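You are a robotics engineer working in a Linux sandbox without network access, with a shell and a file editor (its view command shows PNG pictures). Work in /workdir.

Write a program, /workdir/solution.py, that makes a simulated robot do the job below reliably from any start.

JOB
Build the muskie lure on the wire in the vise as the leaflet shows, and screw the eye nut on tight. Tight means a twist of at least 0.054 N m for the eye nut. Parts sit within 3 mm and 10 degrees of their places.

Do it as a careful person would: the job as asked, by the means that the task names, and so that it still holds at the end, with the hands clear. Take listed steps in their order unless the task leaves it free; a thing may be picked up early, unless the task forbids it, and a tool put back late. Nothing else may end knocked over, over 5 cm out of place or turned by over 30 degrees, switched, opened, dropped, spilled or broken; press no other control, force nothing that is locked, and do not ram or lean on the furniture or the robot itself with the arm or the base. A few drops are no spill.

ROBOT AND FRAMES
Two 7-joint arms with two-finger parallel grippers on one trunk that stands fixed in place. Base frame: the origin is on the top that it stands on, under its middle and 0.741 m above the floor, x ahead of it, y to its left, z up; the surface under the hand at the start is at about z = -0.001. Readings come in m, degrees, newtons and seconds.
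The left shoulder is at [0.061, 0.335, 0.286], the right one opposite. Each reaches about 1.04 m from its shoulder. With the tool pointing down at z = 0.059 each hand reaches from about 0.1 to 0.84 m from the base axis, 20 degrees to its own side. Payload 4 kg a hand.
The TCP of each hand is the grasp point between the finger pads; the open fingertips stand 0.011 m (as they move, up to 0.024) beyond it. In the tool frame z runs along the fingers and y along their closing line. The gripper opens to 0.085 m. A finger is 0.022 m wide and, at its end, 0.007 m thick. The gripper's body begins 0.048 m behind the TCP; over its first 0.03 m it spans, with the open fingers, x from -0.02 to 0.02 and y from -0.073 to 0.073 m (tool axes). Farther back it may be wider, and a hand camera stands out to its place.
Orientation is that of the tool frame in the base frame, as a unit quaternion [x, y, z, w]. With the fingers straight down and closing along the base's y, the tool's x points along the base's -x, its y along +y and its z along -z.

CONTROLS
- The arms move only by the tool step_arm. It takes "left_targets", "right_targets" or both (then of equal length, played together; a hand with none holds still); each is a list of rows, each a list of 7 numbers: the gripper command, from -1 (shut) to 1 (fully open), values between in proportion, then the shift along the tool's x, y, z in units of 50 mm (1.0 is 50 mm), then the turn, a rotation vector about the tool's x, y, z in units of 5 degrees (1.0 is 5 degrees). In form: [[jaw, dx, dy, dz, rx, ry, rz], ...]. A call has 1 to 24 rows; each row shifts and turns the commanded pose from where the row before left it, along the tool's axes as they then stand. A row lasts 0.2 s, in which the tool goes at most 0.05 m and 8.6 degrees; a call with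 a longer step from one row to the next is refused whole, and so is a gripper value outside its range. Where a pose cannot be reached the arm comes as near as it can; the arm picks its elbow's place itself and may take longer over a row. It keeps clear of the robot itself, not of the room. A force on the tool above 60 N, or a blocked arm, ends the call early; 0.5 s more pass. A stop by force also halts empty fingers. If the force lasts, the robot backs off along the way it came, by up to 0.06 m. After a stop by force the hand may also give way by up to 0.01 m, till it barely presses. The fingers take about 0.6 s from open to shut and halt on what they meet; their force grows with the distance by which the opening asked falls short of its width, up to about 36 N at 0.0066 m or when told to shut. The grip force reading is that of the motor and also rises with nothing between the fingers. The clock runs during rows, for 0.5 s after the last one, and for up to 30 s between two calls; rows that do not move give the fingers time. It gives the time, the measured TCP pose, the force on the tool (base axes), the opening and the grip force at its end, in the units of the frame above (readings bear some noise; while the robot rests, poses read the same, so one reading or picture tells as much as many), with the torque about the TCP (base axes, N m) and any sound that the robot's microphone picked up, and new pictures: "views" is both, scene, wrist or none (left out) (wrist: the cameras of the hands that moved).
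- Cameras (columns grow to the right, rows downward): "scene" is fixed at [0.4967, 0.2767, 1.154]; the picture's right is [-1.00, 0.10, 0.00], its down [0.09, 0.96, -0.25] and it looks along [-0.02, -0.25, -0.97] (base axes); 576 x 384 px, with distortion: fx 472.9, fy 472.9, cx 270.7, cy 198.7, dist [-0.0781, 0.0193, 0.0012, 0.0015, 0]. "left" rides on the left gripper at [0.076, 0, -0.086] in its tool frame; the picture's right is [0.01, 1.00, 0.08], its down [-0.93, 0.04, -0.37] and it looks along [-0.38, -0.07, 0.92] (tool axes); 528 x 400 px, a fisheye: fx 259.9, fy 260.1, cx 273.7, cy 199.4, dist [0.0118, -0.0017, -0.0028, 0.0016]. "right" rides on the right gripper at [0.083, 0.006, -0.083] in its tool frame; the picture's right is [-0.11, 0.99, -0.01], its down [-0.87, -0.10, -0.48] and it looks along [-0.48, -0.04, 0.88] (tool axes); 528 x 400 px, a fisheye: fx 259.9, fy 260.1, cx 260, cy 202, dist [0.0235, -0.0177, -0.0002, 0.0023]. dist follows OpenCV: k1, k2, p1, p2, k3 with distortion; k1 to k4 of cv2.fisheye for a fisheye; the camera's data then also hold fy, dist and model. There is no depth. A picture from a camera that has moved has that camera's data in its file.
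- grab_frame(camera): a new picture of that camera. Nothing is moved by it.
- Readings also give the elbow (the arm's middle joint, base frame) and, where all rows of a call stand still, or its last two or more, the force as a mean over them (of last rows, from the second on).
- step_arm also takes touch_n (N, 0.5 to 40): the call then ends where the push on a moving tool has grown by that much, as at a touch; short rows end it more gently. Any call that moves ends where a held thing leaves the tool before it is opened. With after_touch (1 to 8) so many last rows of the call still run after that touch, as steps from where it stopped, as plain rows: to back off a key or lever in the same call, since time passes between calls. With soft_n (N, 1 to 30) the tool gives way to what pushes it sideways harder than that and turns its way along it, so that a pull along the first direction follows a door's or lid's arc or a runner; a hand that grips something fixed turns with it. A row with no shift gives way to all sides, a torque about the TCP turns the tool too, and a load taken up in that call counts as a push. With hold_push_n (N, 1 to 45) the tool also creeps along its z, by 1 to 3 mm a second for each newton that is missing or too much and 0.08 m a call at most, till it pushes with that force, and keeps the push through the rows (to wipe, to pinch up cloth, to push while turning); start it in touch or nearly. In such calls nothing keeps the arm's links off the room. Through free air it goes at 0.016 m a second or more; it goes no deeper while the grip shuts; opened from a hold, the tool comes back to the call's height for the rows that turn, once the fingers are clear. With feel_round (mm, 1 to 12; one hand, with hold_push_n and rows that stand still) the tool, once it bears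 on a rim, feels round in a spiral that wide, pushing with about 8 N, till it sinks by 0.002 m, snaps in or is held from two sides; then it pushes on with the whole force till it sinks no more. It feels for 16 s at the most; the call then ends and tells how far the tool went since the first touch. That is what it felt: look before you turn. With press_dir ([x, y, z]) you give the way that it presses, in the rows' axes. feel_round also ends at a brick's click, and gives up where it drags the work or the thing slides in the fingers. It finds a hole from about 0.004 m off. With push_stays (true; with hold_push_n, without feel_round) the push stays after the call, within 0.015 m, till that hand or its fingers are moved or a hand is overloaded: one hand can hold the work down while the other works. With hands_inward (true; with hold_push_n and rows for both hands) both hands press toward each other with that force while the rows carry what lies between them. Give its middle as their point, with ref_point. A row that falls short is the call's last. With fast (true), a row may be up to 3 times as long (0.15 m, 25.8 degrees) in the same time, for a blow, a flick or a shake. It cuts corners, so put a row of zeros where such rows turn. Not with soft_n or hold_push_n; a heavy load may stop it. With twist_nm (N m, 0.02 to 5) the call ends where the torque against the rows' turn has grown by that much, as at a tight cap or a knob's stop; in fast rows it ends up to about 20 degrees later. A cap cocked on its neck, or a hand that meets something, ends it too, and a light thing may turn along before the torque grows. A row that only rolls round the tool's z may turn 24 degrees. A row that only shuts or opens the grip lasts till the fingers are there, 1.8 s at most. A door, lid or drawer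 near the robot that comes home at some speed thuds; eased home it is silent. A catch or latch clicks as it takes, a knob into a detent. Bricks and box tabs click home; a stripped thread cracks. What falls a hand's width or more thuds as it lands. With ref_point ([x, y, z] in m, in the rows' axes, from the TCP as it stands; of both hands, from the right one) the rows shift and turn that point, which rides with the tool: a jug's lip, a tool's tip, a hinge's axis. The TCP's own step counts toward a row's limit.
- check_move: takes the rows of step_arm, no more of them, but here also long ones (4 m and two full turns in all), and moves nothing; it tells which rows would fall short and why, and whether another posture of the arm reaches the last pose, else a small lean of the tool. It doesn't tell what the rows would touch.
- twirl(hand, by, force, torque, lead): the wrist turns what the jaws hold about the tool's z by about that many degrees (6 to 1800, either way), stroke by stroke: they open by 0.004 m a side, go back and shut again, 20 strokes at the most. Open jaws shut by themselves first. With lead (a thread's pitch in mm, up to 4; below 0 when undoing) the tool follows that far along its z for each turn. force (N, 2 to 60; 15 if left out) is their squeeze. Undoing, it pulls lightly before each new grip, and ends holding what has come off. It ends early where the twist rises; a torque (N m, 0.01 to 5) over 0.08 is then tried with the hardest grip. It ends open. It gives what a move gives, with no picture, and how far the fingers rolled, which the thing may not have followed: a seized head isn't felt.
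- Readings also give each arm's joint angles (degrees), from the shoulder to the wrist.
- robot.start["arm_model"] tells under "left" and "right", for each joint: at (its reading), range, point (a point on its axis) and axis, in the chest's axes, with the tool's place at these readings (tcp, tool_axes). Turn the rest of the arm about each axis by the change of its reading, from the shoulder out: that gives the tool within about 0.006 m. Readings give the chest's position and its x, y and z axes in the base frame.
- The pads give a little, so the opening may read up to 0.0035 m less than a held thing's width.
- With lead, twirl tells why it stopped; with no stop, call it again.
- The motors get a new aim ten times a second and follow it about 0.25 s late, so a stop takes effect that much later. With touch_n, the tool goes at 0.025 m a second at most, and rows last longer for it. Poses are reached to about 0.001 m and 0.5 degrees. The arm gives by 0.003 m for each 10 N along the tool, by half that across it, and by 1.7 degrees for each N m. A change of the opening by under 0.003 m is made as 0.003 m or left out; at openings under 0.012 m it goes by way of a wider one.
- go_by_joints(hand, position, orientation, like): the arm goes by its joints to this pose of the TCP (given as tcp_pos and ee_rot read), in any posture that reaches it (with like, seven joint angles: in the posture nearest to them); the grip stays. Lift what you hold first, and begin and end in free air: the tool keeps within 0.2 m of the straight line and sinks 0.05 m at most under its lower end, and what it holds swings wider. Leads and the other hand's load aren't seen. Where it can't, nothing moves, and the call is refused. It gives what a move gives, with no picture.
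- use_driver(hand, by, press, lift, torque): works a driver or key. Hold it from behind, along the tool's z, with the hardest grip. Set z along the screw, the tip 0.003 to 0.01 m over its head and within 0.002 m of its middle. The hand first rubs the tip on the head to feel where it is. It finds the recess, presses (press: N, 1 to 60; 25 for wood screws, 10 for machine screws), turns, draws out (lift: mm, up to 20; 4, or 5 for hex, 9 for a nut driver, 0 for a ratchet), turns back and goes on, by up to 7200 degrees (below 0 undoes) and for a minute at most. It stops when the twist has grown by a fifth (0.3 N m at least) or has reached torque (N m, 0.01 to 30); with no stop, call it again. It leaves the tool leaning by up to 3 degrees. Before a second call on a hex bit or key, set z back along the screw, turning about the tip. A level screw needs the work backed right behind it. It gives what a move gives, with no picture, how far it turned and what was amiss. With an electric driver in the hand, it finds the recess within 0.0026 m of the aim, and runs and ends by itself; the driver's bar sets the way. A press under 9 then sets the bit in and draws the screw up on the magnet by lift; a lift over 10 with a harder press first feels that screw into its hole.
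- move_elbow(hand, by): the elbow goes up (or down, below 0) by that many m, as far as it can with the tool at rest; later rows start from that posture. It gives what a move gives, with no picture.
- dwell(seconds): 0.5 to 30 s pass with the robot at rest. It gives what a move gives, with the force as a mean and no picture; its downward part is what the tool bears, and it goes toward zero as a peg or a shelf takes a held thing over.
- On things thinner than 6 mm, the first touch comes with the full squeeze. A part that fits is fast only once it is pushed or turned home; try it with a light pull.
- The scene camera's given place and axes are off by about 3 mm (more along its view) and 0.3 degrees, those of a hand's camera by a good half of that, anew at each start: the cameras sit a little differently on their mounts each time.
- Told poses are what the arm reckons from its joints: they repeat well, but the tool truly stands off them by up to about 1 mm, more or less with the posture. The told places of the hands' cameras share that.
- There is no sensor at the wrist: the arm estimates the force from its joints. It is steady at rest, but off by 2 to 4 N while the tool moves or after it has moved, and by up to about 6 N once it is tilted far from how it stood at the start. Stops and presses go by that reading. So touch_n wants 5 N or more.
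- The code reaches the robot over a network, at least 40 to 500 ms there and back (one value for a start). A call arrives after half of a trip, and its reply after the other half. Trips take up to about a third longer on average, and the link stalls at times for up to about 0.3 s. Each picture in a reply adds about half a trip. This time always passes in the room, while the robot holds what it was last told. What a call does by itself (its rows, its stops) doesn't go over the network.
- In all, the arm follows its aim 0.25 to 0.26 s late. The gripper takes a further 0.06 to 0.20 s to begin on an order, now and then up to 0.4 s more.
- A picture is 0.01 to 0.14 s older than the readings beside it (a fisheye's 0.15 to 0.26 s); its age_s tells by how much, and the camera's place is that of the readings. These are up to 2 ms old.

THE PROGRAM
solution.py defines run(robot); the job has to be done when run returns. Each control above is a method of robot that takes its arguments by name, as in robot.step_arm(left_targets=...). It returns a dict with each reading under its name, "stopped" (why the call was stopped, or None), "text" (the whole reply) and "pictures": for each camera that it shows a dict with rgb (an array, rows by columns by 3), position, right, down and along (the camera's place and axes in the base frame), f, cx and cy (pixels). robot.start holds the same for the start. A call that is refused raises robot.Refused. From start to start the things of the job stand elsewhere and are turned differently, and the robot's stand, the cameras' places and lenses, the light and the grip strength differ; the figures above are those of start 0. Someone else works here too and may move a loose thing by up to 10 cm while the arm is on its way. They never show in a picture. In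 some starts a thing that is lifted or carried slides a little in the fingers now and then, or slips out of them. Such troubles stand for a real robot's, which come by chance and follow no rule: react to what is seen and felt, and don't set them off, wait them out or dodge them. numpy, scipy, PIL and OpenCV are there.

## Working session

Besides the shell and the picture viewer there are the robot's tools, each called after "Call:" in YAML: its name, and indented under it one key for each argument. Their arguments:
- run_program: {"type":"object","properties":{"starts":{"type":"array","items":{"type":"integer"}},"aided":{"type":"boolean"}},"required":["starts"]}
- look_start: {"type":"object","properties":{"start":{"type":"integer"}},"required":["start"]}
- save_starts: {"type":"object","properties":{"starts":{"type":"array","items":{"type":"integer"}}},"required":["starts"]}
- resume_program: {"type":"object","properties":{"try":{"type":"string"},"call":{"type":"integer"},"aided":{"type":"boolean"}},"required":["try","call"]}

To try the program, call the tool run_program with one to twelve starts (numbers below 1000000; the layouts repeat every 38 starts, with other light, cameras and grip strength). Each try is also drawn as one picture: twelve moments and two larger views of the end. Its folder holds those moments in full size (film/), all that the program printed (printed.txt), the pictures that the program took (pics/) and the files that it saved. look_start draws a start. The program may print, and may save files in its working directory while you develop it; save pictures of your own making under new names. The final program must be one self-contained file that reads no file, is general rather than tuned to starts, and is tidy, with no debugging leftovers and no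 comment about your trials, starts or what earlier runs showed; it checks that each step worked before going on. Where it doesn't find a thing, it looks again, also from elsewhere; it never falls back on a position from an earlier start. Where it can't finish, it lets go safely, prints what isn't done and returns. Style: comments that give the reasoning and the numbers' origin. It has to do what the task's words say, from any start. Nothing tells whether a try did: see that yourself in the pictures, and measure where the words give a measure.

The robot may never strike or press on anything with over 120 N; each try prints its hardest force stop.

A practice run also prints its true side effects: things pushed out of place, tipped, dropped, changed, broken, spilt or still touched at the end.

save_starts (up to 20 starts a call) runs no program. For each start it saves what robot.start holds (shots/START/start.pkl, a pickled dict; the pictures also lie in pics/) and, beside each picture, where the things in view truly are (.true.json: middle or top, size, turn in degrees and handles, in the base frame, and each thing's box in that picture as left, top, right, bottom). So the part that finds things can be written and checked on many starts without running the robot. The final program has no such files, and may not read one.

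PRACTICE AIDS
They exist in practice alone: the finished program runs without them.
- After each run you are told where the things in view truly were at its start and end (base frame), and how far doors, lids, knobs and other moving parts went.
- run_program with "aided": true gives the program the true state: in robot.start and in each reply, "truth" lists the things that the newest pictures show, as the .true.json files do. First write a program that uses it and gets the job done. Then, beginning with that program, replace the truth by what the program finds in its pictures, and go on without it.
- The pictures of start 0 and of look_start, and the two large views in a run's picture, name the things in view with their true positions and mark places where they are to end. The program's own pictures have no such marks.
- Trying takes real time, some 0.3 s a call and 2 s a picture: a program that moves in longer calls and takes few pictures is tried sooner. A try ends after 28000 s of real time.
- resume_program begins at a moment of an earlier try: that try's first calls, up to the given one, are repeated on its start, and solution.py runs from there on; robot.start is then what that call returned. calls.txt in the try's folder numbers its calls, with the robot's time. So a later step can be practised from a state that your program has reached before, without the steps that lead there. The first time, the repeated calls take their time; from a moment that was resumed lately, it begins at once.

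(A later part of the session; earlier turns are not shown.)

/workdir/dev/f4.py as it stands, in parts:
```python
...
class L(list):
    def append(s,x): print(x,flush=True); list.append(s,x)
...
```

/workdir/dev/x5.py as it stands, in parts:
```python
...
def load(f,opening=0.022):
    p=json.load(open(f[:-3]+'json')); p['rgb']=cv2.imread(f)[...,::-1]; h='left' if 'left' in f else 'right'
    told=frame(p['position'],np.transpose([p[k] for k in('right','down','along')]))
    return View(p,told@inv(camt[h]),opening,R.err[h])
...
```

```bash
cd /workdir && cat src/8_job* | head -620
```

```text
# ---------------------------------------------------------------- doing the job
DOUBT = 0.004    # heights from the cameras and the arm's own error add up to this at the worst
ASKEW = 5        # degrees, half of what a propeller is allowed
EYE_SPAN = 0.035   # the jaws pass the nut's 22 mm eye however it is turned
TWIST = 0.1      # N m; well over the 0.054 asked, and enough for twirl to use its hardest grip
PITCH = 0.5      # mm a turn, of the M3 thread on the wire
ATTEMPTS = 8
# Where to try for the tip, in mm away from the camera and across: pictures leave most doubt in
# depth, and the steps are as far as a countersink reaches.
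PROBES = 2.2 * np.array([(0, 0), (0, 0), (1, 0), (-1, 0), (0, 1), (0, -1),
                         (1, 1), (-1, -1), (1, -1), (-1, 1), (2, 0), (-2, 0)])


class Job(Planner):
    def __init__(self, robot):
        super().__init__(robot)
        self.vacant = []   # sightings that a close look did not bear out, or that no arm can get near

    # ---- taking and laying down

    def relocate(self, views, part):
        """Take a part's pose anew from close views. The newest has to show it: it may have been moved."""
        score, seen = refitted(views, part)
        # One view from above hardly tells how a round part stands, so that is doubted only if it fits badly.
        if len(views) == 1 and (part.kind.is_flat or score < 0.6):
            score, seen = likeliest([(score + 0.03, seen), match(views, self.bench, part.kind, part.middle)])
        # Glare can hide a part's tint, but not its outline.
        if score < FITS and edge_share(views[-1], seen) < 1.5 * FITS:
            self.vacant.append(part)
            raise Trouble(f"the {part.kind.name} is not where it was seen")
        part.pose = seen.pose

    def approach(self, part, grip):
        """Look at a part from above and from near by; tells whether the grip still suits it."""
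        arm, views = grip.arm, []
        self.misses.append(grasp_of(part, grip))   # till the part is lifted
        arm.grip(span_of(part, grasp_of(part, grip), grip.bite, grip.pinch))
        self.go(arm, grip.joints)
        for stage in range(2):
            planned = grasp_of(part, grip)
            arm.move(self.way_in(planned)[stage])
            views.append(arm.look())
            self.relocate(views, part)
            if norm(part.middle - self.bench.vise[:3, 3]) < 0.09:
                self.sight_wire([view.without(part) for view in views])
            if (not are_close(planned, grasp_of(part, grip), 0.012, 15)
                    or self.rated(part, grip, arm.obstacles(but=part)).joints is None):
                arm.move(self.way_in(planned)[0])
                return False
        return True

    def pick(self, part, grip):
        """Small parts give the pads only a few millimetres, so the pads feel for the surface,
        which also tells the part's true height, and a last look centres them."""
        arm, grasp = grip.arm, grasp_of(part, grip)
        arm.move(shift(z=DOUBT) @ grasp @ shift(z=-0.018), step=0.012)
        if arm.feel_to(shift(z=DOUBT) @ grasp):
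            raise Trouble(f"the hand met something on its way down to the {part.kind.name}")
        surface = part.bottom + part.ledge(grip.pinch)
        room = arm.pad_corners[:, 2].min() - surface
        landed = arm.ease_to(shift(z=-DOUBT - (room + 2 * MM) * (room < 0.013)) @ arm.pose)
        if landed and room < 0.013 and not self.bench.is_by_step(np.vstack([arm.pad_corners, part.points])):
            part.pose = shift(z=np.clip(arm.pad_corners[:, 2].min() - surface, -DOUBT, DOUBT)) @ part.pose
        part.pose = fitted([arm.look()], part, (1.2, 1.2, 0.3, 0, 0, 3, 0), (4, 3, 2)).pose
        # The tips advance as the jaws shut, which must not drive them into the surface.
        advance = (fingertip(arm.opening) - fingertip(part.width)) * arm.pose[2, 2] * landed
        grasp = grasp_of(part, grip)
        grasp[2, 3] = arm.pose[2, 3] + advance
        if not are_close(grasp, arm.pose, 0.8 * MM, 3):
            arm.move(shift(z=2 * MM) @ arm.pose, shift(z=2 * MM) @ grasp, grasp)
        arm.grip(0)
        arm.held = squeezed(part, arm.pose, grip.pinch)
        self.loose.remove(part)
        self.check_jaws(arm)
        arm.move(shift(z=0.01) @ arm.pose, step=0.004)
        arm.rise()
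        self.check_jaws(arm)
        self.misses.pop()

    def set_down(self, arm):
        part, down, joints = self.plan_setting_down(arm)
        arm.travel(joints)
        arm.move(shift(z=DOUBT + 2 * MM) @ down, step=0.02)
        self.check_jaws(arm)
        arm.ease_to(shift(z=-2 * DOUBT) @ down)
        arm.let_go()
        self.loose.append(part)
        arm.move(*self.way_in(shift(z=MM) @ arm.pose)[::-1], step=0.015)

    def move_aside(self, part):
        """Lay a part where there is room. If it is hemmed in by others, those go first."""
        for _ in range(ATTEMPTS):
            near = sorted((other for other in self.loose if norm(other.middle - part.middle) < 0.1),
                          key=lambda other: norm(other.middle - part.middle))
            moved_part, grip = next(((other, grip) for other in near if (grip := self.any_grip(other))), (None, None))
            if grip is None:
                break
            if self.approach(moved_part, grip):
                self.pick(moved_part, grip)
                self.set_down(grip.arm)
                if moved_part is part:
                    return
        self.vacant.append(part)
        raise Trouble(f"no arm can take the {part.kind.name}")

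    def make_room(self):
        """Parts that the growing lure would shut in are moved while they can be."""
        for part in list(self.loose):
            if part in self.loose and self.is_shut_in_later(part):
                self.move_aside(part)

    def check_jaws(self, arm):
        if arm.opening < 2 * MM:
            raise Trouble(f"the jaws are shut without the {arm.held.kind.name}")

    # ---- threading

    def take_aim(self, arm, views):
        """See how the part sits in the jaws by now, and give the tip's place in the same views."""
        self.check_jaws(arm)
        share, held = fit_in_hand(views, arm.held)
        if share < FITS or abs(arm.opening - held.moved_by(arm.pose).width) > 3.5 * MM:
            raise Trouble(f"the {held.kind.name} does not sit squarely in the jaws")
        arm.held = held
        return self.sight_wire([view.without(held.moved_by(view.tool)) for view in views])

    def hover(self, arm):
        """Bring the held part over the wire; gives its way and the tip. If it has slid in the jaws
        meanwhile, the way is chosen anew."""
        for _ in range(3):
            planned = arm.held.pose
            way = min(self.ways(arm, arm.held), default=None,
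                      key=lambda way: way.cost + 2 * way_cost(arm.joints, way.joints))
            if way is None:
                break
            arm.travel(way.joints)
            over, views = arm.pose, []
            for aside in (-SWAY, SWAY, 0) if arm.held.kind is NUT else (0,):
                arm.move(over @ shift(y=aside))
                views.append(arm.look())
            tip = self.take_aim(arm, views)
            if are_close(planned, arm.held.pose, 4 * MM, 5):
                return way, tip
        raise Trouble(f"the {arm.held.kind.name} can't be brought onto the wire as it is held")

    def find_tip(self, arm, way, tip):
        """Lower the held part till the tip is inside it. If it lands on its rim, look again and
        try beside that. The nut lands either way, so a picture has to tell how far it has sunk."""
        for aside in MM * PROBES:
            aim = tip + apply(turn("z", bearing(arm.pose[:3, 1]) + 90), (*aside, 0))
            touch = holding_at(arm.held, aim, way.yaw)
            arm.move(shift(z=0.007) @ touch, step=0.01)
            arm.move(shift(z=0.003) @ touch)
            landed = arm.ease_to(shift(z=-0.007) @ touch)
            self.check_jaws(arm)
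            if not landed and arm.held.kind is not NUT:
                return
            view = arm.look()
            tip = self.take_aim(arm, [view])
            # Measured square to the line of sight, so that an error in depth does not count.
            sight = unit(tip - view.eye)
            proud = ((arm.pose @ arm.held.pose)[:3, 3] - tip + NUT_MOUTH * MM * UP) @ unit(UP - sight[2] * sight)
            if landed and arm.held.kind is NUT and -NUT_MOUTH < proud / MM < 0.55 * NUT_MOUTH:
                return
            arm.move(shift(z=0.012) @ arm.pose)
        raise Trouble(f"the {arm.held.kind.name} does not go onto the wire")

    def thread(self, arm):
        kind = arm.held.kind
        way, tip = self.hover(arm)
        self.find_tip(arm, way, tip)
        begun, fall = arm.pose, (arm.pose @ arm.held.pose)[2, 3] - way.height
        if kind is not NUT and fall > 2 * MM:
            caught = arm.feel_to(shift(z=-fall) @ begun, step=0.008, newtons=12)
            if caught and begun[2, 3] - arm.pose[2, 3] < kind.height:   # it may be beside the wire, not on it
                arm.move(shift(z=0.03) @ begun, step=0.01)
                raise Trouble(f"the {kind.name} does not slide down the wire")
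        arm.let_go()
        arm.move(arm.pose @ shift(z=-STAND_OFF), step=0.015)
        seated = self.note_if_seated([arm.look()], FITS)
        arm.rise()
        if not seated:
            raise Trouble(f"the {kind.name} does not show in its place on the wire")

    def put_on(self, number):
        """Thread one part. If no grip leads well onto the wire, it is first laid down where it
        can be taken better, and each time that happens a worse grip will do."""
        if len(self.stack) > number:
            return
        limit = AWKWARD
        for _ in range(ATTEMPTS):
            part = next((part for part in self.loose[::-1] if part.kind is LURE[number]), None)
            if part is None:
                raise Trouble(f"the {LURE[number].name} is not to be seen")
            grip = self.best_grip(part, {})
            if grip is None or grip.cost > limit:
                self.move_aside(part)
                limit *= 3
            elif self.approach(part, grip):
                self.pick(part, grip)
                return self.thread(grip.arm)
        raise Trouble(f"no grip on the {LURE[number].name} leads onto the wire")

    def askew(self, number):
        return (turn_between(self.bench.vise, self.stack[number].pose)[2] + 90) % 180 - 90

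    def straighten(self, number):
        """A propeller spins freely, and a fall or a touch may turn it. Jaws that close to a blade's
        breadth turn it into line with themselves, by up to 30 degrees at a time. What one squeeze
        leaves over is made up for in the next."""
        aim = self.askew(number)
        for _ in range(ATTEMPTS):
            propeller, askew = self.stack[number], self.askew(number)
            if abs(askew) < ASKEW:
                return
            aim = np.clip(aim - askew, askew - 30, askew + 30)
            grip, blade = self.blade_grip(propeller, propeller.spun(aim - askew))
            if grip is None:
                return
            arm, expected = grip.arm, self.bench.tip
            arm.grip(span_of(blade, blade.pose, grip.bite))
            self.go(arm, grip.joints)
            arm.move(self.way_in(grasp_of(blade, grip))[1])
            over, near, grasp = self.way_in(frame(self.sight_wire([arm.look()]) - expected) @ grasp_of(blade, grip))
            if not arm.feel_to(grasp):
                arm.grip(span_of(blade, blade.pose, grip.bite._replace(play=1)))
                arm.let_go()
            arm.move(near, step=0.015)
            self.stack[number] = fit_on_wire([arm.look()], propeller, self.stack)[1]
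            arm.move(over)
            arm.rise()

    # ---- the nut

    def over_nut(self, arm):
        """Cost, joint angles and grasp for taking the eye by its flats from above, with the wrist
        wound as far back as it goes. The tips reach 6 mm past the eye's middle, short of the collar."""
        nut, plans = self.stack[-1], []
        for heading in (0, 180):
            grasp = frame(nut.pinch(), nut.pose[:3, :3]) @ pointing(heading, 0) @ shift(z=-0.018)
            cost, joints = arm.reach([shift(z=0.03) @ grasp, grasp], hand_boxes(EYE_SPAN), arm.obstacles(but=nut))
            plans.append((cost + (0 if joints is None else joints[6] * JOINT_SIGNS[arm.hand][6] / 40), joints, grasp))
        return min(plans, key=lambda plan: plan[0])

    def stroke(self, arm):
        """Turn the nut by about half a turn; gives the degrees and whether it met its stop. twirl
        feels that well, but opens too little to go back round the eye, so the hand goes back over it."""
        nut, grasp = self.stack[-1], self.over_nut(arm)[2]
        arm.move(shift(z=0.004) @ grasp, step=0.01)
        arm.move(grasp)
        by = float(np.clip(130 - arm.joints[6] * JOINT_SIGNS[arm.hand][6], 60, 240))
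        reply = self.call("twirl", hand=arm.hand, by=by, force=15, torque=TWIST, lead=PITCH)
        rolled, stopped = reply["fingers rolled"], reply["stopped"] or ""
        if "nothing" in stopped:   # the eye is only 4 mm thick, so the jaws' own reading has the last word
            arm.grip(0)
            if arm.opening < 2 * MM:
                self.stack.pop()
                raise Trouble("the eye nut has come off the wire")
        nut.pose = nut.spun(turn_between(arm.pose, grasp)[2]).pose
        nut.pose[2, 3] = max(nut.pose[2, 3] - PITCH * MM * rolled / 360, self.bench.tip[2] - 6 * MM)
        arm.grip(EYE_SPAN)
        arm.move(shift(z=0.03) @ arm.pose)
        return rolled, "torque asked for" in stopped

    def tighten(self):
        """Screw the nut on. A stop counts once a fresh grip meets it again at once."""
        self.put_on(LURE.index(NUT))
        arm = min(self.arms.values(), key=lambda arm: self.over_nut(arm)[0] + 5 * arm.parked)
        arm.grip(EYE_SPAN)
        stopped = False
        for stroke in range(30):   # twice what the 6 turns of thread take
            _, joints, _ = self.over_nut(arm)
            if joints is None:
                raise Trouble("no arm reaches the eye nut from above")
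            self.go(arm, joints)
            if stroke == 0:
                self.sight_wire([arm.look()])
            was_stopped, (rolled, stopped) = stopped, self.stroke(arm)
            if was_stopped and stopped and rolled < 45:
                return
        raise Trouble("the eye nut does not come tight")

    def inspect(self, number):
        """Look at a propeller of the finished lure, and turn it back if it has been brushed."""
        views = self.look_at_lure(number)
        self.sight_wire(views)
        score, propeller = fit_on_wire(views, self.stack[number], self.stack)
        if score < FITS:
            raise Trouble(f"the {propeller.kind.name} does not show in its place on the wire")
        self.stack[number] = propeller
        self.straighten(number)
        if abs(self.askew(number)) > 2 * ASKEW:
            raise Trouble(f"the {propeller.kind.name} does not stand along the vise")

    # ---- when something goes wrong

    def free_hands(self):
        """Get each hand empty and clear of everything. A part that is on the wire stays there."""
        for arm in self.arms.values():
            if arm.held:
                arm.grip(0)
                from_tip = (arm.pose @ arm.held.pose)[:3, 3] - self.bench.tip
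                if arm.opening < 2 * MM or (norm(from_tip[:2]) < 6 * MM and from_tip[2] < -5 * MM):
                    arm.let_go()
            arm.rise()
            if arm.held:
                self.set_down(arm)

    def insist(self, step, *arguments):
        """Do a step. After any trouble, things may lie anywhere, so all are looked for anew."""
        self.vacant = []
        for attempt in range(ATTEMPTS):
            try:
                if attempt:
                    self.free_hands()
                    if len(self.stack) < len(LURE):
                        self.find_parts(self.vacant)
                    if self.missing():   # then one of those sightings may have been true after all
                        self.vacant = []
                return step(*arguments)
            except (Trouble, self.robot.Refused) as trouble:
                print(f"At {self.readings['time']:.0f} s: {trouble}.")
        raise Trouble(f"{ATTEMPTS} attempts at one step have failed")

    def build(self):
        self.survey()
        self.insist(self.make_room)
        for number, kind in enumerate(LURE):
            self.insist(self.put_on, number)
            if kind in PROPELLERS:
                self.insist(self.straighten, number)
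        self.insist(self.tighten)
        for kind in PROPELLERS:
            self.insist(self.inspect, LURE.index(kind))

    def retire(self):
        """Leave the hands empty and clear. A part for which no place is found is lowered where
        it is, till it touches."""
        for attempt in range(4):
            try:
                for arm in self.arms.values():
                    if arm.held and attempt >= 2:
                        arm.feel_to(shift(z=self.bench.table - arm.pose[2, 3]) @ arm.pose)
                        arm.let_go()
                self.free_hands()
                for arm in self.arms.values():
                    arm.park()
                return
            except (Trouble, self.robot.Refused) as trouble:
                print(f"While the hands withdraw: {trouble}.")


def run(robot):
    job = Job(robot)
    try:
        job.build()
        print("The lure is built and its eye nut is tight.")
    except (Trouble, robot.Refused) as trouble:
        left = ", ".join(kind.name for kind in LURE[len(job.stack):]) or "none"
        print(f"Not done: {trouble}. Parts not on the wire: {left}.")
    if job.bench:
        job.retire()
```

Call:
run_program:
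  starts: [10074,10075,10076,10077,10078,10079,10080,10081,10082,10083,10084,10085]
  aided: false

```text
start 10074: the program ran to its end; ended at 1181 s after 623 calls; force stops 0; side effects: none; picture: runs/045_start10074/film.png
truly, at the start (base frame, m): green bead middle [0.611, -0.293, 0.003], turned 111.0 degrees; small copper propeller middle [0.338, -0.16, 0.002], turned 131.0 degrees; brass bead middle [0.061, -0.159, 0.014], turned 15.0 degrees; spotted lure body middle [0.228, -0.025, 0.029], turned -4.0 degrees; brass bead middle [0.494, -0.069, 0.001], turned -174.0 degrees; lure head middle [0.251, -0.223, 0.01], turned 104.0 degrees; large steel propeller middle [0.413, -0.097, 0.002], turned -90.0 degrees; eye nut middle [0.349, -0.061, 0.001], turned -79.0 degrees; lure leaflet middle [0.59, 0.059, 0.133], turned -7.0 degrees; peg board middle [0.537, -0.177, 0.016], turned 35.0 degrees
truly, at the end (base frame, m): green bead middle [0.291, -0.181, 0.042], turned -169.0 degrees; small copper propeller middle [0.29, -0.181, 0.054], turned -16.0 degrees; brass bead middle [0.291, -0.181, 0.065], turned 58.0 degrees; spotted lure body middle [0.29, -0.181, 0.103], turned -48.0 degrees; lure head middle [0.29, -0.181, 0.16], turned 78.0 degrees; large steel propeller middle [0.29, -0.182, 0.18], turned 166.0 degrees; eye nut middle [0.291, -0.181, 0.202], turned 27.0 degrees; end porch window middle [0.738, 0.406, 0.93], turned to 0.0 degrees (shut 0.0, open 80.0)
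truly, parts that move: end porch window turns from 0 (shut) to 80 (open) degrees: 0 at the start, 0 to 0 on the way, 0 at the end
The lure is built and its eye nut is tight.

start 10075: the program ran to its end; ended at 1333 s after 650 calls; force stops 0; side effects: none; picture: runs/045_start10075/film.png
truly, at the start (base frame, m): green bead middle [0.595, 0.234, 0.021], turned -47.0 degrees; small copper propeller middle [0.282, -0.239, 0.005], turned -7.0 degrees; brass bead middle [0.447, -0.001, 0.005], turned -173.0 degrees; spotted lure body middle [0.576, 0.198, 0.052], turned -42.0 degrees; brass bead middle [0.313, 0.133, 0.005], turned 128.0 degrees; lure head middle [0.344, -0.009, 0.018], turned -167.0 degrees; large steel propeller middle [0.438, -0.076, 0.005], turned 133.0 degrees; eye nut middle [0.135, 0.057, 0.004], turned -152.0 degrees; lure leaflet middle [0.396, 0.493, 0.124], turned 38.0 degrees; peg board middle [0.521, 0.22, 0.021], turned 3.0 degrees
truly, at the end (base frame, m): small copper propeller middle [0.38, 0.038, 0.065], turned 32.0 degrees; brass bead middle [0.38, 0.037, 0.165], turned 147.0 degrees; spotted lure body middle [0.381, 0.036, 0.121], turned -62.0 degrees; lure head middle [0.381, 0.037, 0.187], turned -162.0 degrees; large steel propeller middle [0.38, 0.037, 0.21], turned -148.0 degrees; eye nut middle [0.38, 0.037, 0.235], turned -29.0 degrees
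At 297 s: the copper propeller is not where it was seen.
The lure is built and its eye nut is tight.

start 10076: the program ran to its end; ended at 1342 s after 679 calls; force stops 0; side effects: none; picture: runs/045_start10076/film.png
truly, at the start (base frame, m): green bead middle [0.64, -0.107, 0.0], turned 10.0 degrees; small copper propeller middle [0.999, -0.07, -0.001], turned -110.0 degrees; spotted lure body middle [0.629, 0.119, 0.029], turned 90.0 degrees; lure head middle [0.712, 0.0, 0.008], turned -93.0 degrees; large steel propeller middle [0.396, 0.003, 0.014], turned -172.0 degrees; eye nut middle [0.553, -0.118, -0.002], turned 83.0 degrees; lure leaflet middle [0.411, -0.302, 0.12], turned 163.0 degrees; peg board middle [0.408, 0.036, 0.015], turned -173.0 degrees
truly, at the end (base frame, m): small copper propeller middle [0.625, 0.014, 0.057], turned 170.0 degrees; spotted lure body middle [0.626, 0.014, 0.111], turned 91.0 degrees; lure head middle [0.624, 0.014, 0.174], turned -85.0 degrees; large steel propeller middle [0.626, 0.014, 0.196], turned -8.0 degrees; eye nut middle [0.625, 0.014, 0.221], turned -121.0 degrees
The lure is built and its eye nut is tight.

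start 10077: the program ran to its end; ended at 1170 s after 611 calls; force stops 0; side effects: none; picture: runs/045_start10077/film.png
truly, at the start (base frame, m): green bead middle [0.264, 0.056, 0.0], turned 136.0 degrees; small copper propeller middle [0.437, 0.173, -0.001], turned 103.0 degrees; brass bead middle [0.281, 0.147, 0.013], turned 77.0 degrees; spotted lure body middle [0.322, 0.028, 0.03], turned -128.0 degrees; brass bead middle [0.158, -0.102, -0.001], turned -142.0 degrees; lure head middle [0.294, 0.249, 0.009], turned -48.0 degrees; large steel propeller middle [0.325, -0.224, 0.014], turned -91.0 degrees; eye nut middle [0.179, 0.043, -0.001], turned -42.0 degrees; peg board middle [0.2, 0.201, 0.005], turned -82.0 degrees
truly, at the end (base frame, m): green bead middle [0.244, -0.018, 0.044], turned 139.0 degrees; small copper propeller middle [0.244, -0.019, 0.058], turned 101.0 degrees; brass bead middle [0.244, -0.018, 0.07], turned -112.0 degrees; spotted lure body middle [0.245, -0.019, 0.112], turned -134.0 degrees; brass bead middle [0.245, -0.019, 0.154], turned -162.0 degrees; lure head middle [0.245, -0.019, 0.176], turned -48.0 degrees; large steel propeller middle [0.245, -0.019, 0.198], turned -80.0 degrees; eye nut middle [0.244, -0.019, 0.222], turned 61.0 degrees
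The lure is built and its eye nut is tight.

start 10078: the program ran to its end; ended at 1195 s after 595 calls; force stops 0; side effects: none; picture: runs/045_start10078/film.png
truly, at the start (base frame, m): green bead middle [0.181, -0.022, 0.002], turned 101.0 degrees; small copper propeller middle [0.234, -0.146, 0.001], turned 61.0 degrees; spotted lure body middle [0.173, -0.083, 0.03], turned -144.0 degrees; brass bead middle [0.276, 0.215, 0.0], turned 74.0 degrees; lure head middle [0.475, -0.173, 0.01], turned -105.0 degrees; large steel propeller middle [0.135, -0.171, 0.001], turned -33.0 degrees; eye nut middle [0.524, -0.265, 0.0], turned 69.0 degrees
truly, at the end (base frame, m): small copper propeller middle [0.283, -0.08, 0.056], turned 120.0 degrees; spotted lure body middle [0.283, -0.08, 0.108], turned -146.0 degrees; lure head middle [0.283, -0.079, 0.169], turned -92.0 degrees; large steel propeller middle [0.283, -0.08, 0.19], turned -60.0 degrees; eye nut middle [0.283, -0.08, 0.214], turned 157.0 degrees
The lure is built and its eye nut is tight.

start 10079: the program ran to its end; ended at 1230 s after 573 calls; force stops 0; side effects: none; picture: runs/045_start10079/film.png
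truly, at the start (base frame, m): green bead middle [0.378, -0.12, 0.018], turned 14.0 degrees; small copper propeller middle [0.419, 0.147, 0.003], turned -103.0 degrees; brass bead middle [0.156, 0.162, 0.003], turned 47.0 degrees; spotted lure body middle [0.244, 0.067, 0.033], turned 135.0 degrees; brass bead middle [0.266, -0.087, 0.017], turned -162.0 degrees; lure head middle [0.375, 0.401, 0.027], turned -64.0 degrees; large steel propeller middle [0.353, 0.17, 0.003], turned -130.0 degrees; eye nut middle [0.398, 0.077, 0.002], turned -159.0 degrees; lure leaflet middle [0.538, -0.209, 0.128], turned -103.0 degrees; peg board middle [0.308, -0.126, 0.018], turned -104.0 degrees
truly, at the end (base frame, m): green bead middle [0.295, 0.109, 0.047], turned 35.0 degrees; small copper propeller middle [0.296, 0.108, 0.06], turned -100.0 degrees; brass bead middle [0.295, 0.108, 0.072], turned 35.0 degrees; spotted lure body middle [0.295, 0.109, 0.113], turned 154.0 degrees; brass bead middle [0.295, 0.109, 0.154], turned -162.0 degrees; lure head middle [0.296, 0.109, 0.175], turned -109.0 degrees; large steel propeller middle [0.295, 0.109, 0.196], turned -104.0 degrees; eye nut middle [0.295, 0.108, 0.221], turned -48.0 degrees
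At 324 s: the brass bead is not where it was seen.
The lure is built and its eye nut is tight.

start 10080: the program ran to its end; ended at 1515 s after 762 calls; force stops 0; side effects: none; picture: runs/045_start10080/film.png
truly, at the start (base frame, m): green bead middle [0.587, -0.449, -0.001], turned 41.0 degrees; small copper propeller middle [0.194, -0.117, -0.002], turned -163.0 degrees; brass bead middle [0.37, -0.331, -0.003], turned 15.0 degrees; spotted lure body middle [0.346, -0.137, 0.026], turned 153.0 degrees; brass bead middle [0.456, -0.263, -0.003], turned 168.0 degrees; lure head middle [0.169, -0.192, 0.007], turned 17.0 degrees; large steel propeller middle [0.355, -0.254, -0.002], turned 140.0 degrees; eye nut middle [0.314, -0.119, -0.003], turned -26.0 degrees
truly, at the end (base frame, m): green bead middle [0.389, -0.213, 0.04], turned 98.0 degrees; small copper propeller middle [0.388, -0.213, 0.052], turned -34.0 degrees; brass bead middle [0.388, -0.213, 0.063], turned 25.0 degrees; spotted lure body middle [0.389, -0.214, 0.102], turned 136.0 degrees; lure head middle [0.388, -0.213, 0.162], turned 26.0 degrees; large steel propeller middle [0.388, -0.213, 0.182], turned -34.0 degrees; eye nut middle [0.389, -0.213, 0.205], turned 56.0 degrees
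At 157 s: the jaws are shut without the steel propeller.
At 266 s: the left arm was stopped: stopped in row 6 (left hand): the held thing left the tool; the commanded pose is now the measured one.
At 440 s: the left arm was stopped: stopped (left hand): the held thing left the tool; the commanded pose is now the measured one.
The lure is built and its eye nut is tight.

start 10081: the program ran to its end; ended at 1354 s after 651 calls; force stops 0; side effects: none; picture: runs/045_start10081/film.png
truly, at the start (base frame, m): green bead middle [0.514, -0.039, 0.0], turned 102.0 degrees; small copper propeller middle [0.642, 0.083, 0.009], turned -155.0 degrees; brass bead middle [0.693, 0.115, 0.008], turned 92.0 degrees; spotted lure body middle [0.518, 0.152, 0.028], turned 86.0 degrees; brass bead middle [0.567, 0.13, -0.002], turned 16.0 degrees; lure head middle [0.922, 0.197, 0.022], turned -172.0 degrees; large steel propeller middle [0.612, -0.028, -0.001], turned 18.0 degrees; eye nut middle [0.721, 0.064, -0.002], turned 163.0 degrees; lure leaflet middle [0.414, -0.275, 0.128], turned 161.0 degrees; peg board middle [0.38, 0.098, 0.014], turned 173.0 degrees
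truly, at the end (base frame, m): small copper propeller middle [0.67, 0.109, 0.054], turned 178.0 degrees; spotted lure body middle [0.67, 0.109, 0.106], turned 53.0 degrees; brass bead middle [0.67, 0.109, 0.146], turned 32.0 degrees; lure head middle [0.67, 0.108, 0.166], turned -162.0 degrees; large steel propeller middle [0.67, 0.108, 0.187], turned -3.0 degrees; eye nut middle [0.67, 0.109, 0.211], turned 0.0 degrees
The lure is built and its eye nut is tight.

start 10082: the program ran to its end; ended at 1472 s after 765 calls; force stops 0; side effects: none; picture: runs/045_start10082/film.png
truly, at the start (base frame, m): green bead middle [0.419, 0.041, 0.002], turned 143.0 degrees; small copper propeller middle [0.212, 0.128, 0.001], turned 118.0 degrees; brass bead middle [0.253, 0.441, 0.0], turned 174.0 degrees; spotted lure body middle [0.172, -0.092, 0.029], turned 58.0 degrees; brass bead middle [0.397, 0.086, 0.0], turned 45.0 degrees; lure head middle [0.381, 0.352, 0.009], turned 99.0 degrees; large steel propeller middle [0.202, -0.209, 0.001], turned 103.0 degrees; eye nut middle [0.181, 0.352, 0.0], turned 93.0 degrees; lure leaflet middle [0.568, -0.209, 0.121], turned -64.0 degrees; peg board middle [0.279, 0.273, 0.006], turned -80.0 degrees; peg board middle [0.314, -0.158, 0.015], turned -82.0 degrees
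truly, at the end (base frame, m): green bead middle [0.266, 0.047, 0.042], turned 5.0 degrees; small copper propeller middle [0.266, 0.048, 0.055], turned 97.0 degrees; brass bead middle [0.267, 0.048, 0.066], turned -159.0 degrees; spotted lure body middle [0.266, 0.048, 0.106], turned 76.0 degrees; brass bead middle [0.266, 0.047, 0.145], turned 86.0 degrees; lure head middle [0.266, 0.048, 0.165], turned 19.0 degrees; large steel propeller middle [0.266, 0.048, 0.185], turned 98.0 degrees; eye nut middle [0.266, 0.048, 0.208], turned -23.0 degrees
truly, parts that move: end porch window turns from 0 (shut) to 80 (open) degrees: 0 at the start, 0 to 0 on the way, 0 at the end
At 158 s: the left arm was stopped: stopped in row 6 (left hand): the held thing left the tool; the commanded pose is now the measured one.
At 670 s: the right arm was stopped: stopped in row 6 (right hand): the held thing left the tool; the commanded pose is now the measured one.
The lure is built and its eye nut is tight.

start 10083: the program ran to its end; ended at 1415 s after 712 calls; force stops 0; side effects: none; picture: runs/045_start10083/film.png
truly, at the start (base frame, m): green bead middle [0.469, 0.083, 0.0], turned 14.0 degrees; small copper propeller middle [0.091, -0.046, -0.001], turned -95.0 degrees; brass bead middle [0.239, -0.216, -0.001], turned -166.0 degrees; spotted lure body middle [0.684, -0.079, 0.026], turned -150.0 degrees; brass bead middle [0.391, 0.023, -0.001], turned 50.0 degrees; lure head middle [0.33, 0.044, 0.007], turned 132.0 degrees; large steel propeller middle [0.535, 0.112, -0.001], turned 76.0 degrees; eye nut middle [0.165, 0.091, -0.001], turned 168.0 degrees
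truly, at the end (base frame, m): small copper propeller middle [0.369, -0.053, 0.052], turned 1.0 degrees; spotted lure body middle [0.369, -0.053, 0.1], turned 169.0 degrees; lure head middle [0.369, -0.053, 0.157], turned -93.0 degrees; large steel propeller middle [0.369, -0.053, 0.177], turned 0.0 degrees; eye nut middle [0.369, -0.053, 0.199], turned -154.0 degrees; end porch window middle [0.674, 0.619, 0.928], turned to 0.0 degrees (shut 0.0, open 80.0)
truly, parts that move: end porch window turns from 0 (shut) to 80 (open) degrees: 0 at the start, 0 to 0 on the way, 0 at the end
The lure is built and its eye nut is tight.

start 10084: the program ran to its end; ended at 1252 s after 656 calls; force stops 0; side effects: none; picture: runs/045_start10084/film.png
truly, at the start (base frame, m): green bead middle [0.692, 0.161, 0.005], turned 82.0 degrees; small copper propeller middle [0.15, -0.167, 0.004], turned -157.0 degrees; brass bead middle [0.279, -0.018, 0.004], turned -35.0 degrees; spotted lure body middle [0.396, -0.081, 0.032], turned -106.0 degrees; brass bead middle [0.354, 0.091, 0.004], turned -34.0 degrees; lure head middle [0.151, 0.03, 0.026], turned 73.0 degrees; large steel propeller middle [0.58, -0.061, 0.004], turned 14.0 degrees; eye nut middle [0.479, -0.083, 0.003], turned -137.0 degrees; peg board middle [0.547, 0.086, 0.018], turned 0.0 degrees
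truly, at the end (base frame, m): green bead middle [0.389, -0.014, 0.045], turned 96.0 degrees; small copper propeller middle [0.389, -0.014, 0.058], turned 15.0 degrees; brass bead middle [0.389, -0.013, 0.146], turned -56.0 degrees; spotted lure body middle [0.39, -0.014, 0.107], turned -111.0 degrees; brass bead middle [0.389, -0.014, 0.069], turned 171.0 degrees; lure head middle [0.39, -0.014, 0.166], turned -84.0 degrees; large steel propeller middle [0.389, -0.014, 0.186], turned 11.0 degrees; eye nut middle [0.389, -0.014, 0.209], turned -145.0 degrees; end porch window middle [0.544, 0.707, 0.932], turned to 0.0 degrees (shut 0.0, open 80.0)
truly, parts that move: end porch window turns from 0 (shut) to 80 (open) degrees: 0 at the start, 0 to 0 on the way, 0 at the end
The lure is built and its eye nut is tight.

start 10085: the program ran to its end; ended at 1736 s after 743 calls; force stops 0; side effects: none; picture: runs/045_start10085/film.png
truly, at the start (base frame, m): green bead middle [0.568, 0.044, 0.007], turned 84.0 degrees; small copper propeller middle [1.019, 0.22, 0.006], turned 119.0 degrees; brass bead middle [0.655, 0.337, 0.005], turned -29.0 degrees; spotted lure body middle [0.55, 0.276, 0.034], turned -164.0 degrees; brass bead middle [0.636, 0.075, 0.005], turned 154.0 degrees; lure head middle [0.591, 0.139, 0.014], turned 17.0 degrees; large steel propeller middle [0.708, 0.086, 0.006], turned 19.0 degrees; eye nut middle [0.767, 0.35, 0.005], turned 74.0 degrees; lure leaflet middle [0.363, -0.175, 0.129], turned -174.0 degrees; peg board middle [0.433, 0.079, 0.02], turned -124.0 degrees
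truly, at the end (base frame, m): green bead middle [0.64, 0.199, 0.048], turned 49.0 degrees; small copper propeller middle [0.641, 0.199, 0.06], turned 14.0 degrees; brass bead middle [0.64, 0.199, 0.072], turned -30.0 degrees; spotted lure body middle [0.64, 0.2, 0.111], turned -165.0 degrees; brass bead middle [0.64, 0.2, 0.151], turned 0.0 degrees; lure head middle [0.64, 0.199, 0.171], turned 19.0 degrees; large steel propeller middle [0.64, 0.2, 0.192], turned 14.0 degrees; eye nut middle [0.64, 0.199, 0.215], turned 169.0 degrees; end porch window middle [0.515, -0.528, 0.934], turned to 0.0 degrees (shut 0.0, open 80.0)
truly, parts that move: end porch window turns from 0 (shut) to 80 (open) degrees: 0 at the start, 0 to 0 on the way, 0 at the end
At 140 s: the green bead is not where it was seen.
At 764 s: the left arm was stopped: stopped in row 6 (left hand): the held thing left the tool; the commanded pose is now the measured one.
The lure is built and its eye nut is tight.
```

```bash
cd /workdir && ls runs/045_start10080 runs/045_start10080/film && ls runs/045_start10080/pics | tail -8 && tail -25 runs/045_start10080/calls.txt | cut -c1-260 && grep -n twirl runs/045_start10080/calls.txt | tail -3 | cut -c1-400
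```

```text
runs/045_start10080:
calls.txt
film
film.png
pics
printed.txt
solution.py

runs/045_start10080/film:
00_0s.png
01_39s.png
02_78s.png
03_145s.png
04_235s.png
05_346s.png
06_518s.png
07_712s.png
08_972s.png
09_1136s.png
10_1338s.png
11_1515s.png
797_right.json
797_right.png
799_right.json
799_right.png
805_right.json
805_right.png
814_right.json
814_right.png
738 1460.5 s twirl
739 1461.7 s step_arm
740 1462.7 s step_arm
741 1465.0 s go_by_joints
742 1466.0 s step_arm
743 1468.1 s go_by_joints
744 1469.1 s step_arm
745 1472.3 s go_by_joints
746 1475.3 s go_by_joints
747 1477.4 s go_by_joints
748 1479.5 s go_by_joints
749 1481.5 s go_by_joints
750 1482.5 s step_arm
751 1485.3 s go_by_joints
752 1488.0 s go_by_joints
753 1490.7 s go_by_joints
754 1492.8 s go_by_joints
755 1494.9 s go_by_joints
756 1498.1 s go_by_joints
757 1501.3 s go_by_joints
758 1502.3 s step_arm
759 1505.7 s go_by_joints
760 1508.9 s go_by_joints
761 1512.0 s go_by_joints
762 1515.1 s go_by_joints
722:722 1415.5 s twirl
732:732 1444.1 s twirl
738:738 1460.5 s twirl
```

View /workdir/runs/045_start10080/film.png

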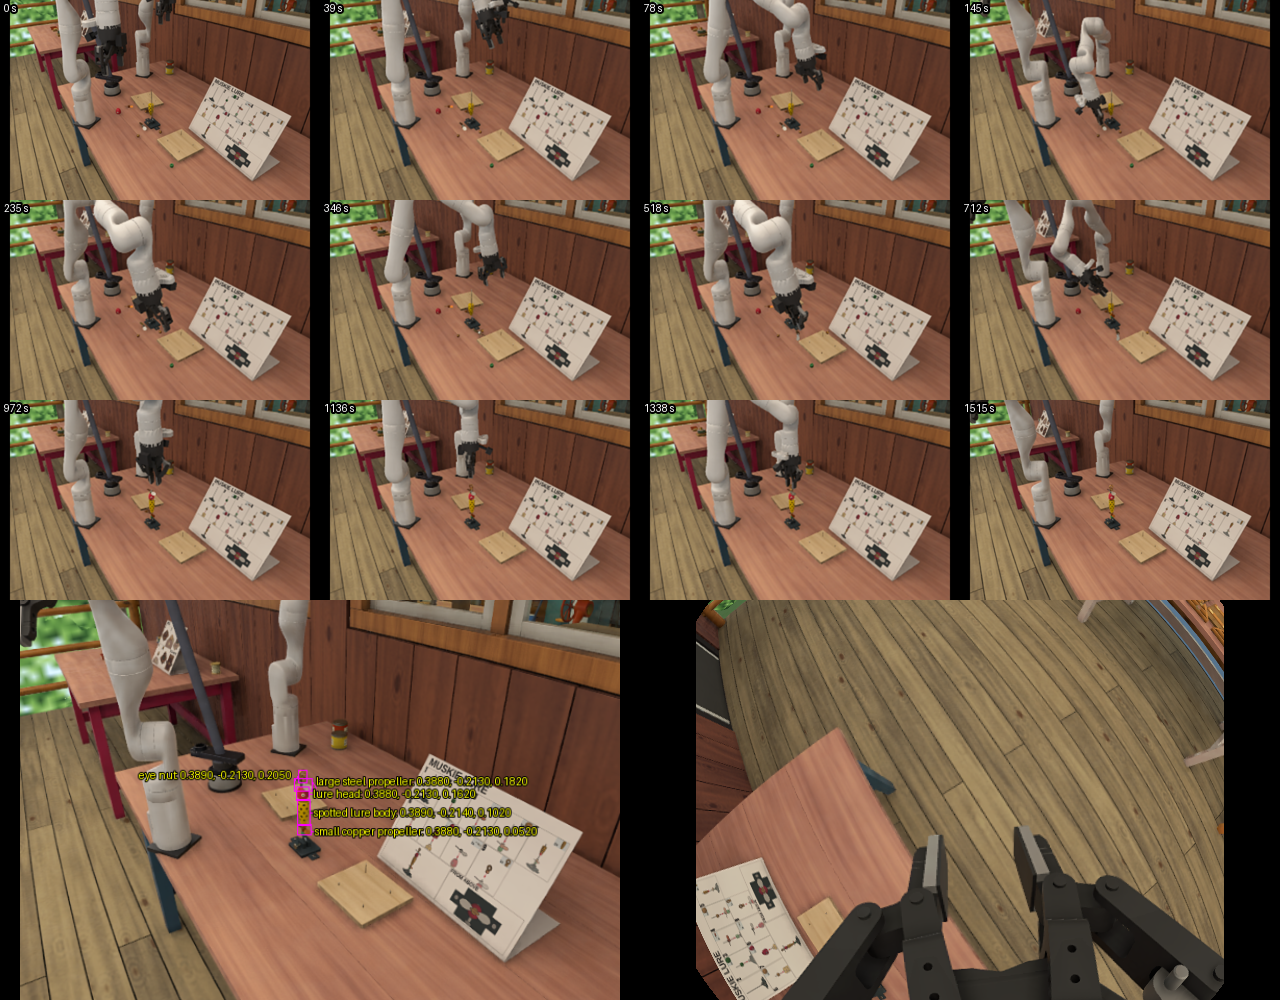

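```bash
cd /workdir && cat runs/045_start10080/pics/805_right.json; cat > /tmp/mont.py <<'E'
import glob, json, os, cv2, numpy as np
ends={10074:(.290,-.181),10075:(.380,.037),10076:(.625,.014),10077:(.244,-.019),10078:(.283,-.08),10079:(.295,.108),10080:(.388,-.213),10081:(.67,.109),10082:(.266,.048),10083:(.369,-.053),10084:(.389,-.014),10085:(.64,.199)}
tiles=[]
for s,(x,y) in ends.items():
    fs=sorted(glob.glob(f'runs/045_start{s}/pics/*.png'),key=lambda f:int(os.path.basename(f).split('_')[0]))
    f=fs[-2]
    c=json.load(open(f[:-4]+'.json')); im=cv2.imread(f)
    eye=np.array(c['position']); R=np.array([c['right'],c['down'],c['along']])
    d=np.array([x,y,0])-eye; d[2]=0; d/=np.linalg.norm(d); r=np.cross(d,[0,0,1])
    u,v=np.meshgrid(np.linspace(-.05,.05,220),np.linspace(.25,0.0,550))
    P=np.array([x,y,0])+u[...,None]*r+v[...,None]*np.array([0,0,1])
    Q=(P-eye)@R.T
    rho=np.hypot(Q[...,0],Q[...,1]); th=np.arctan2(rho,Q[...,2]); k=c['dist']
    td=th*(1+k[0]*th**2+k[1]*th**4+k[2]*th**6+k[3]*th**8)
    mx=(c['f']*td*Q[...,0]/rho+c['cx']).astype('f4'); my=(c['fy']*td*Q[...,1]/rho+c['cy']).astype('f4')
    t=cv2.remap(im,mx,my,cv2.INTER_CUBIC)
    cv2.putText(t,str(s),(3,16),0,.55,(255,255,255),2); tiles.append(t)
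cv2.imwrite('/tmp/ends045.png',np.vstack([np.hstack(tiles[:6]),np.hstack(tiles[6:])]))
E
python3 /tmp/mont.py; cmp solution.py runs/045_start10085/solution.py && echo same
```

```text
{"position": [0.2548, -0.0825, 0.2897], "right": [-0.6928, -0.7174, -0.074], "down": [-0.4307, 0.4939, -0.7554], "along": [0.5784, -0.4914, -0.6511], "f": 271.2, "cx": 268.7, "cy": 194.3, "fy": 271.5, "dist": [0.0673, -0.0202, -0.0023, 0.0023], "model": "fisheye", "age_s": 0.223}same
```

View /tmp/ends045.png

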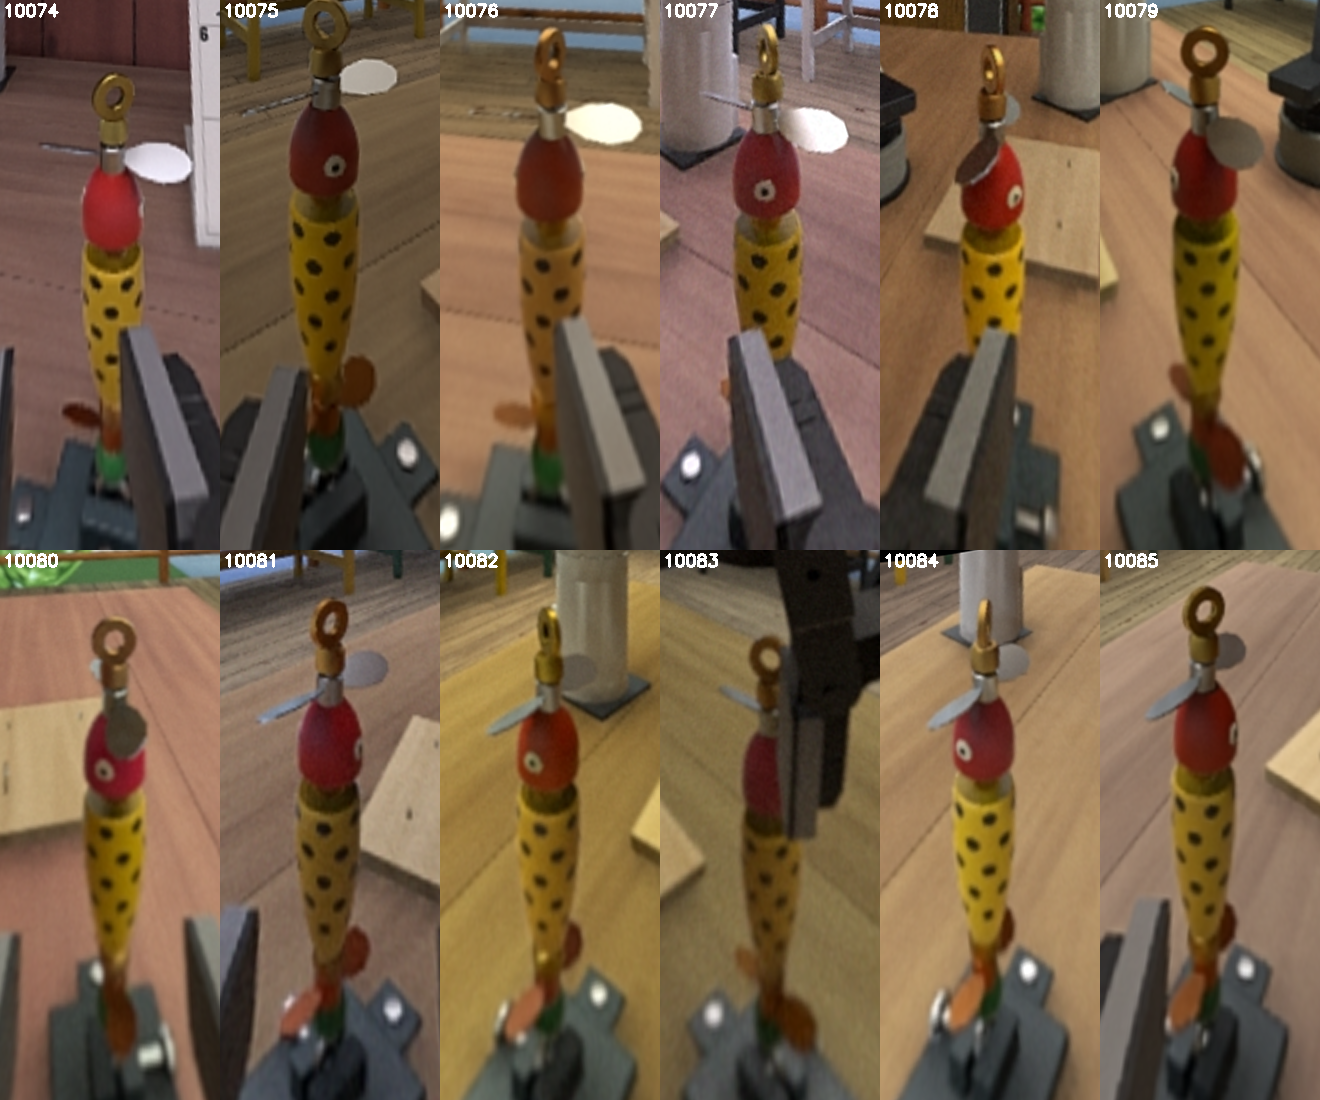

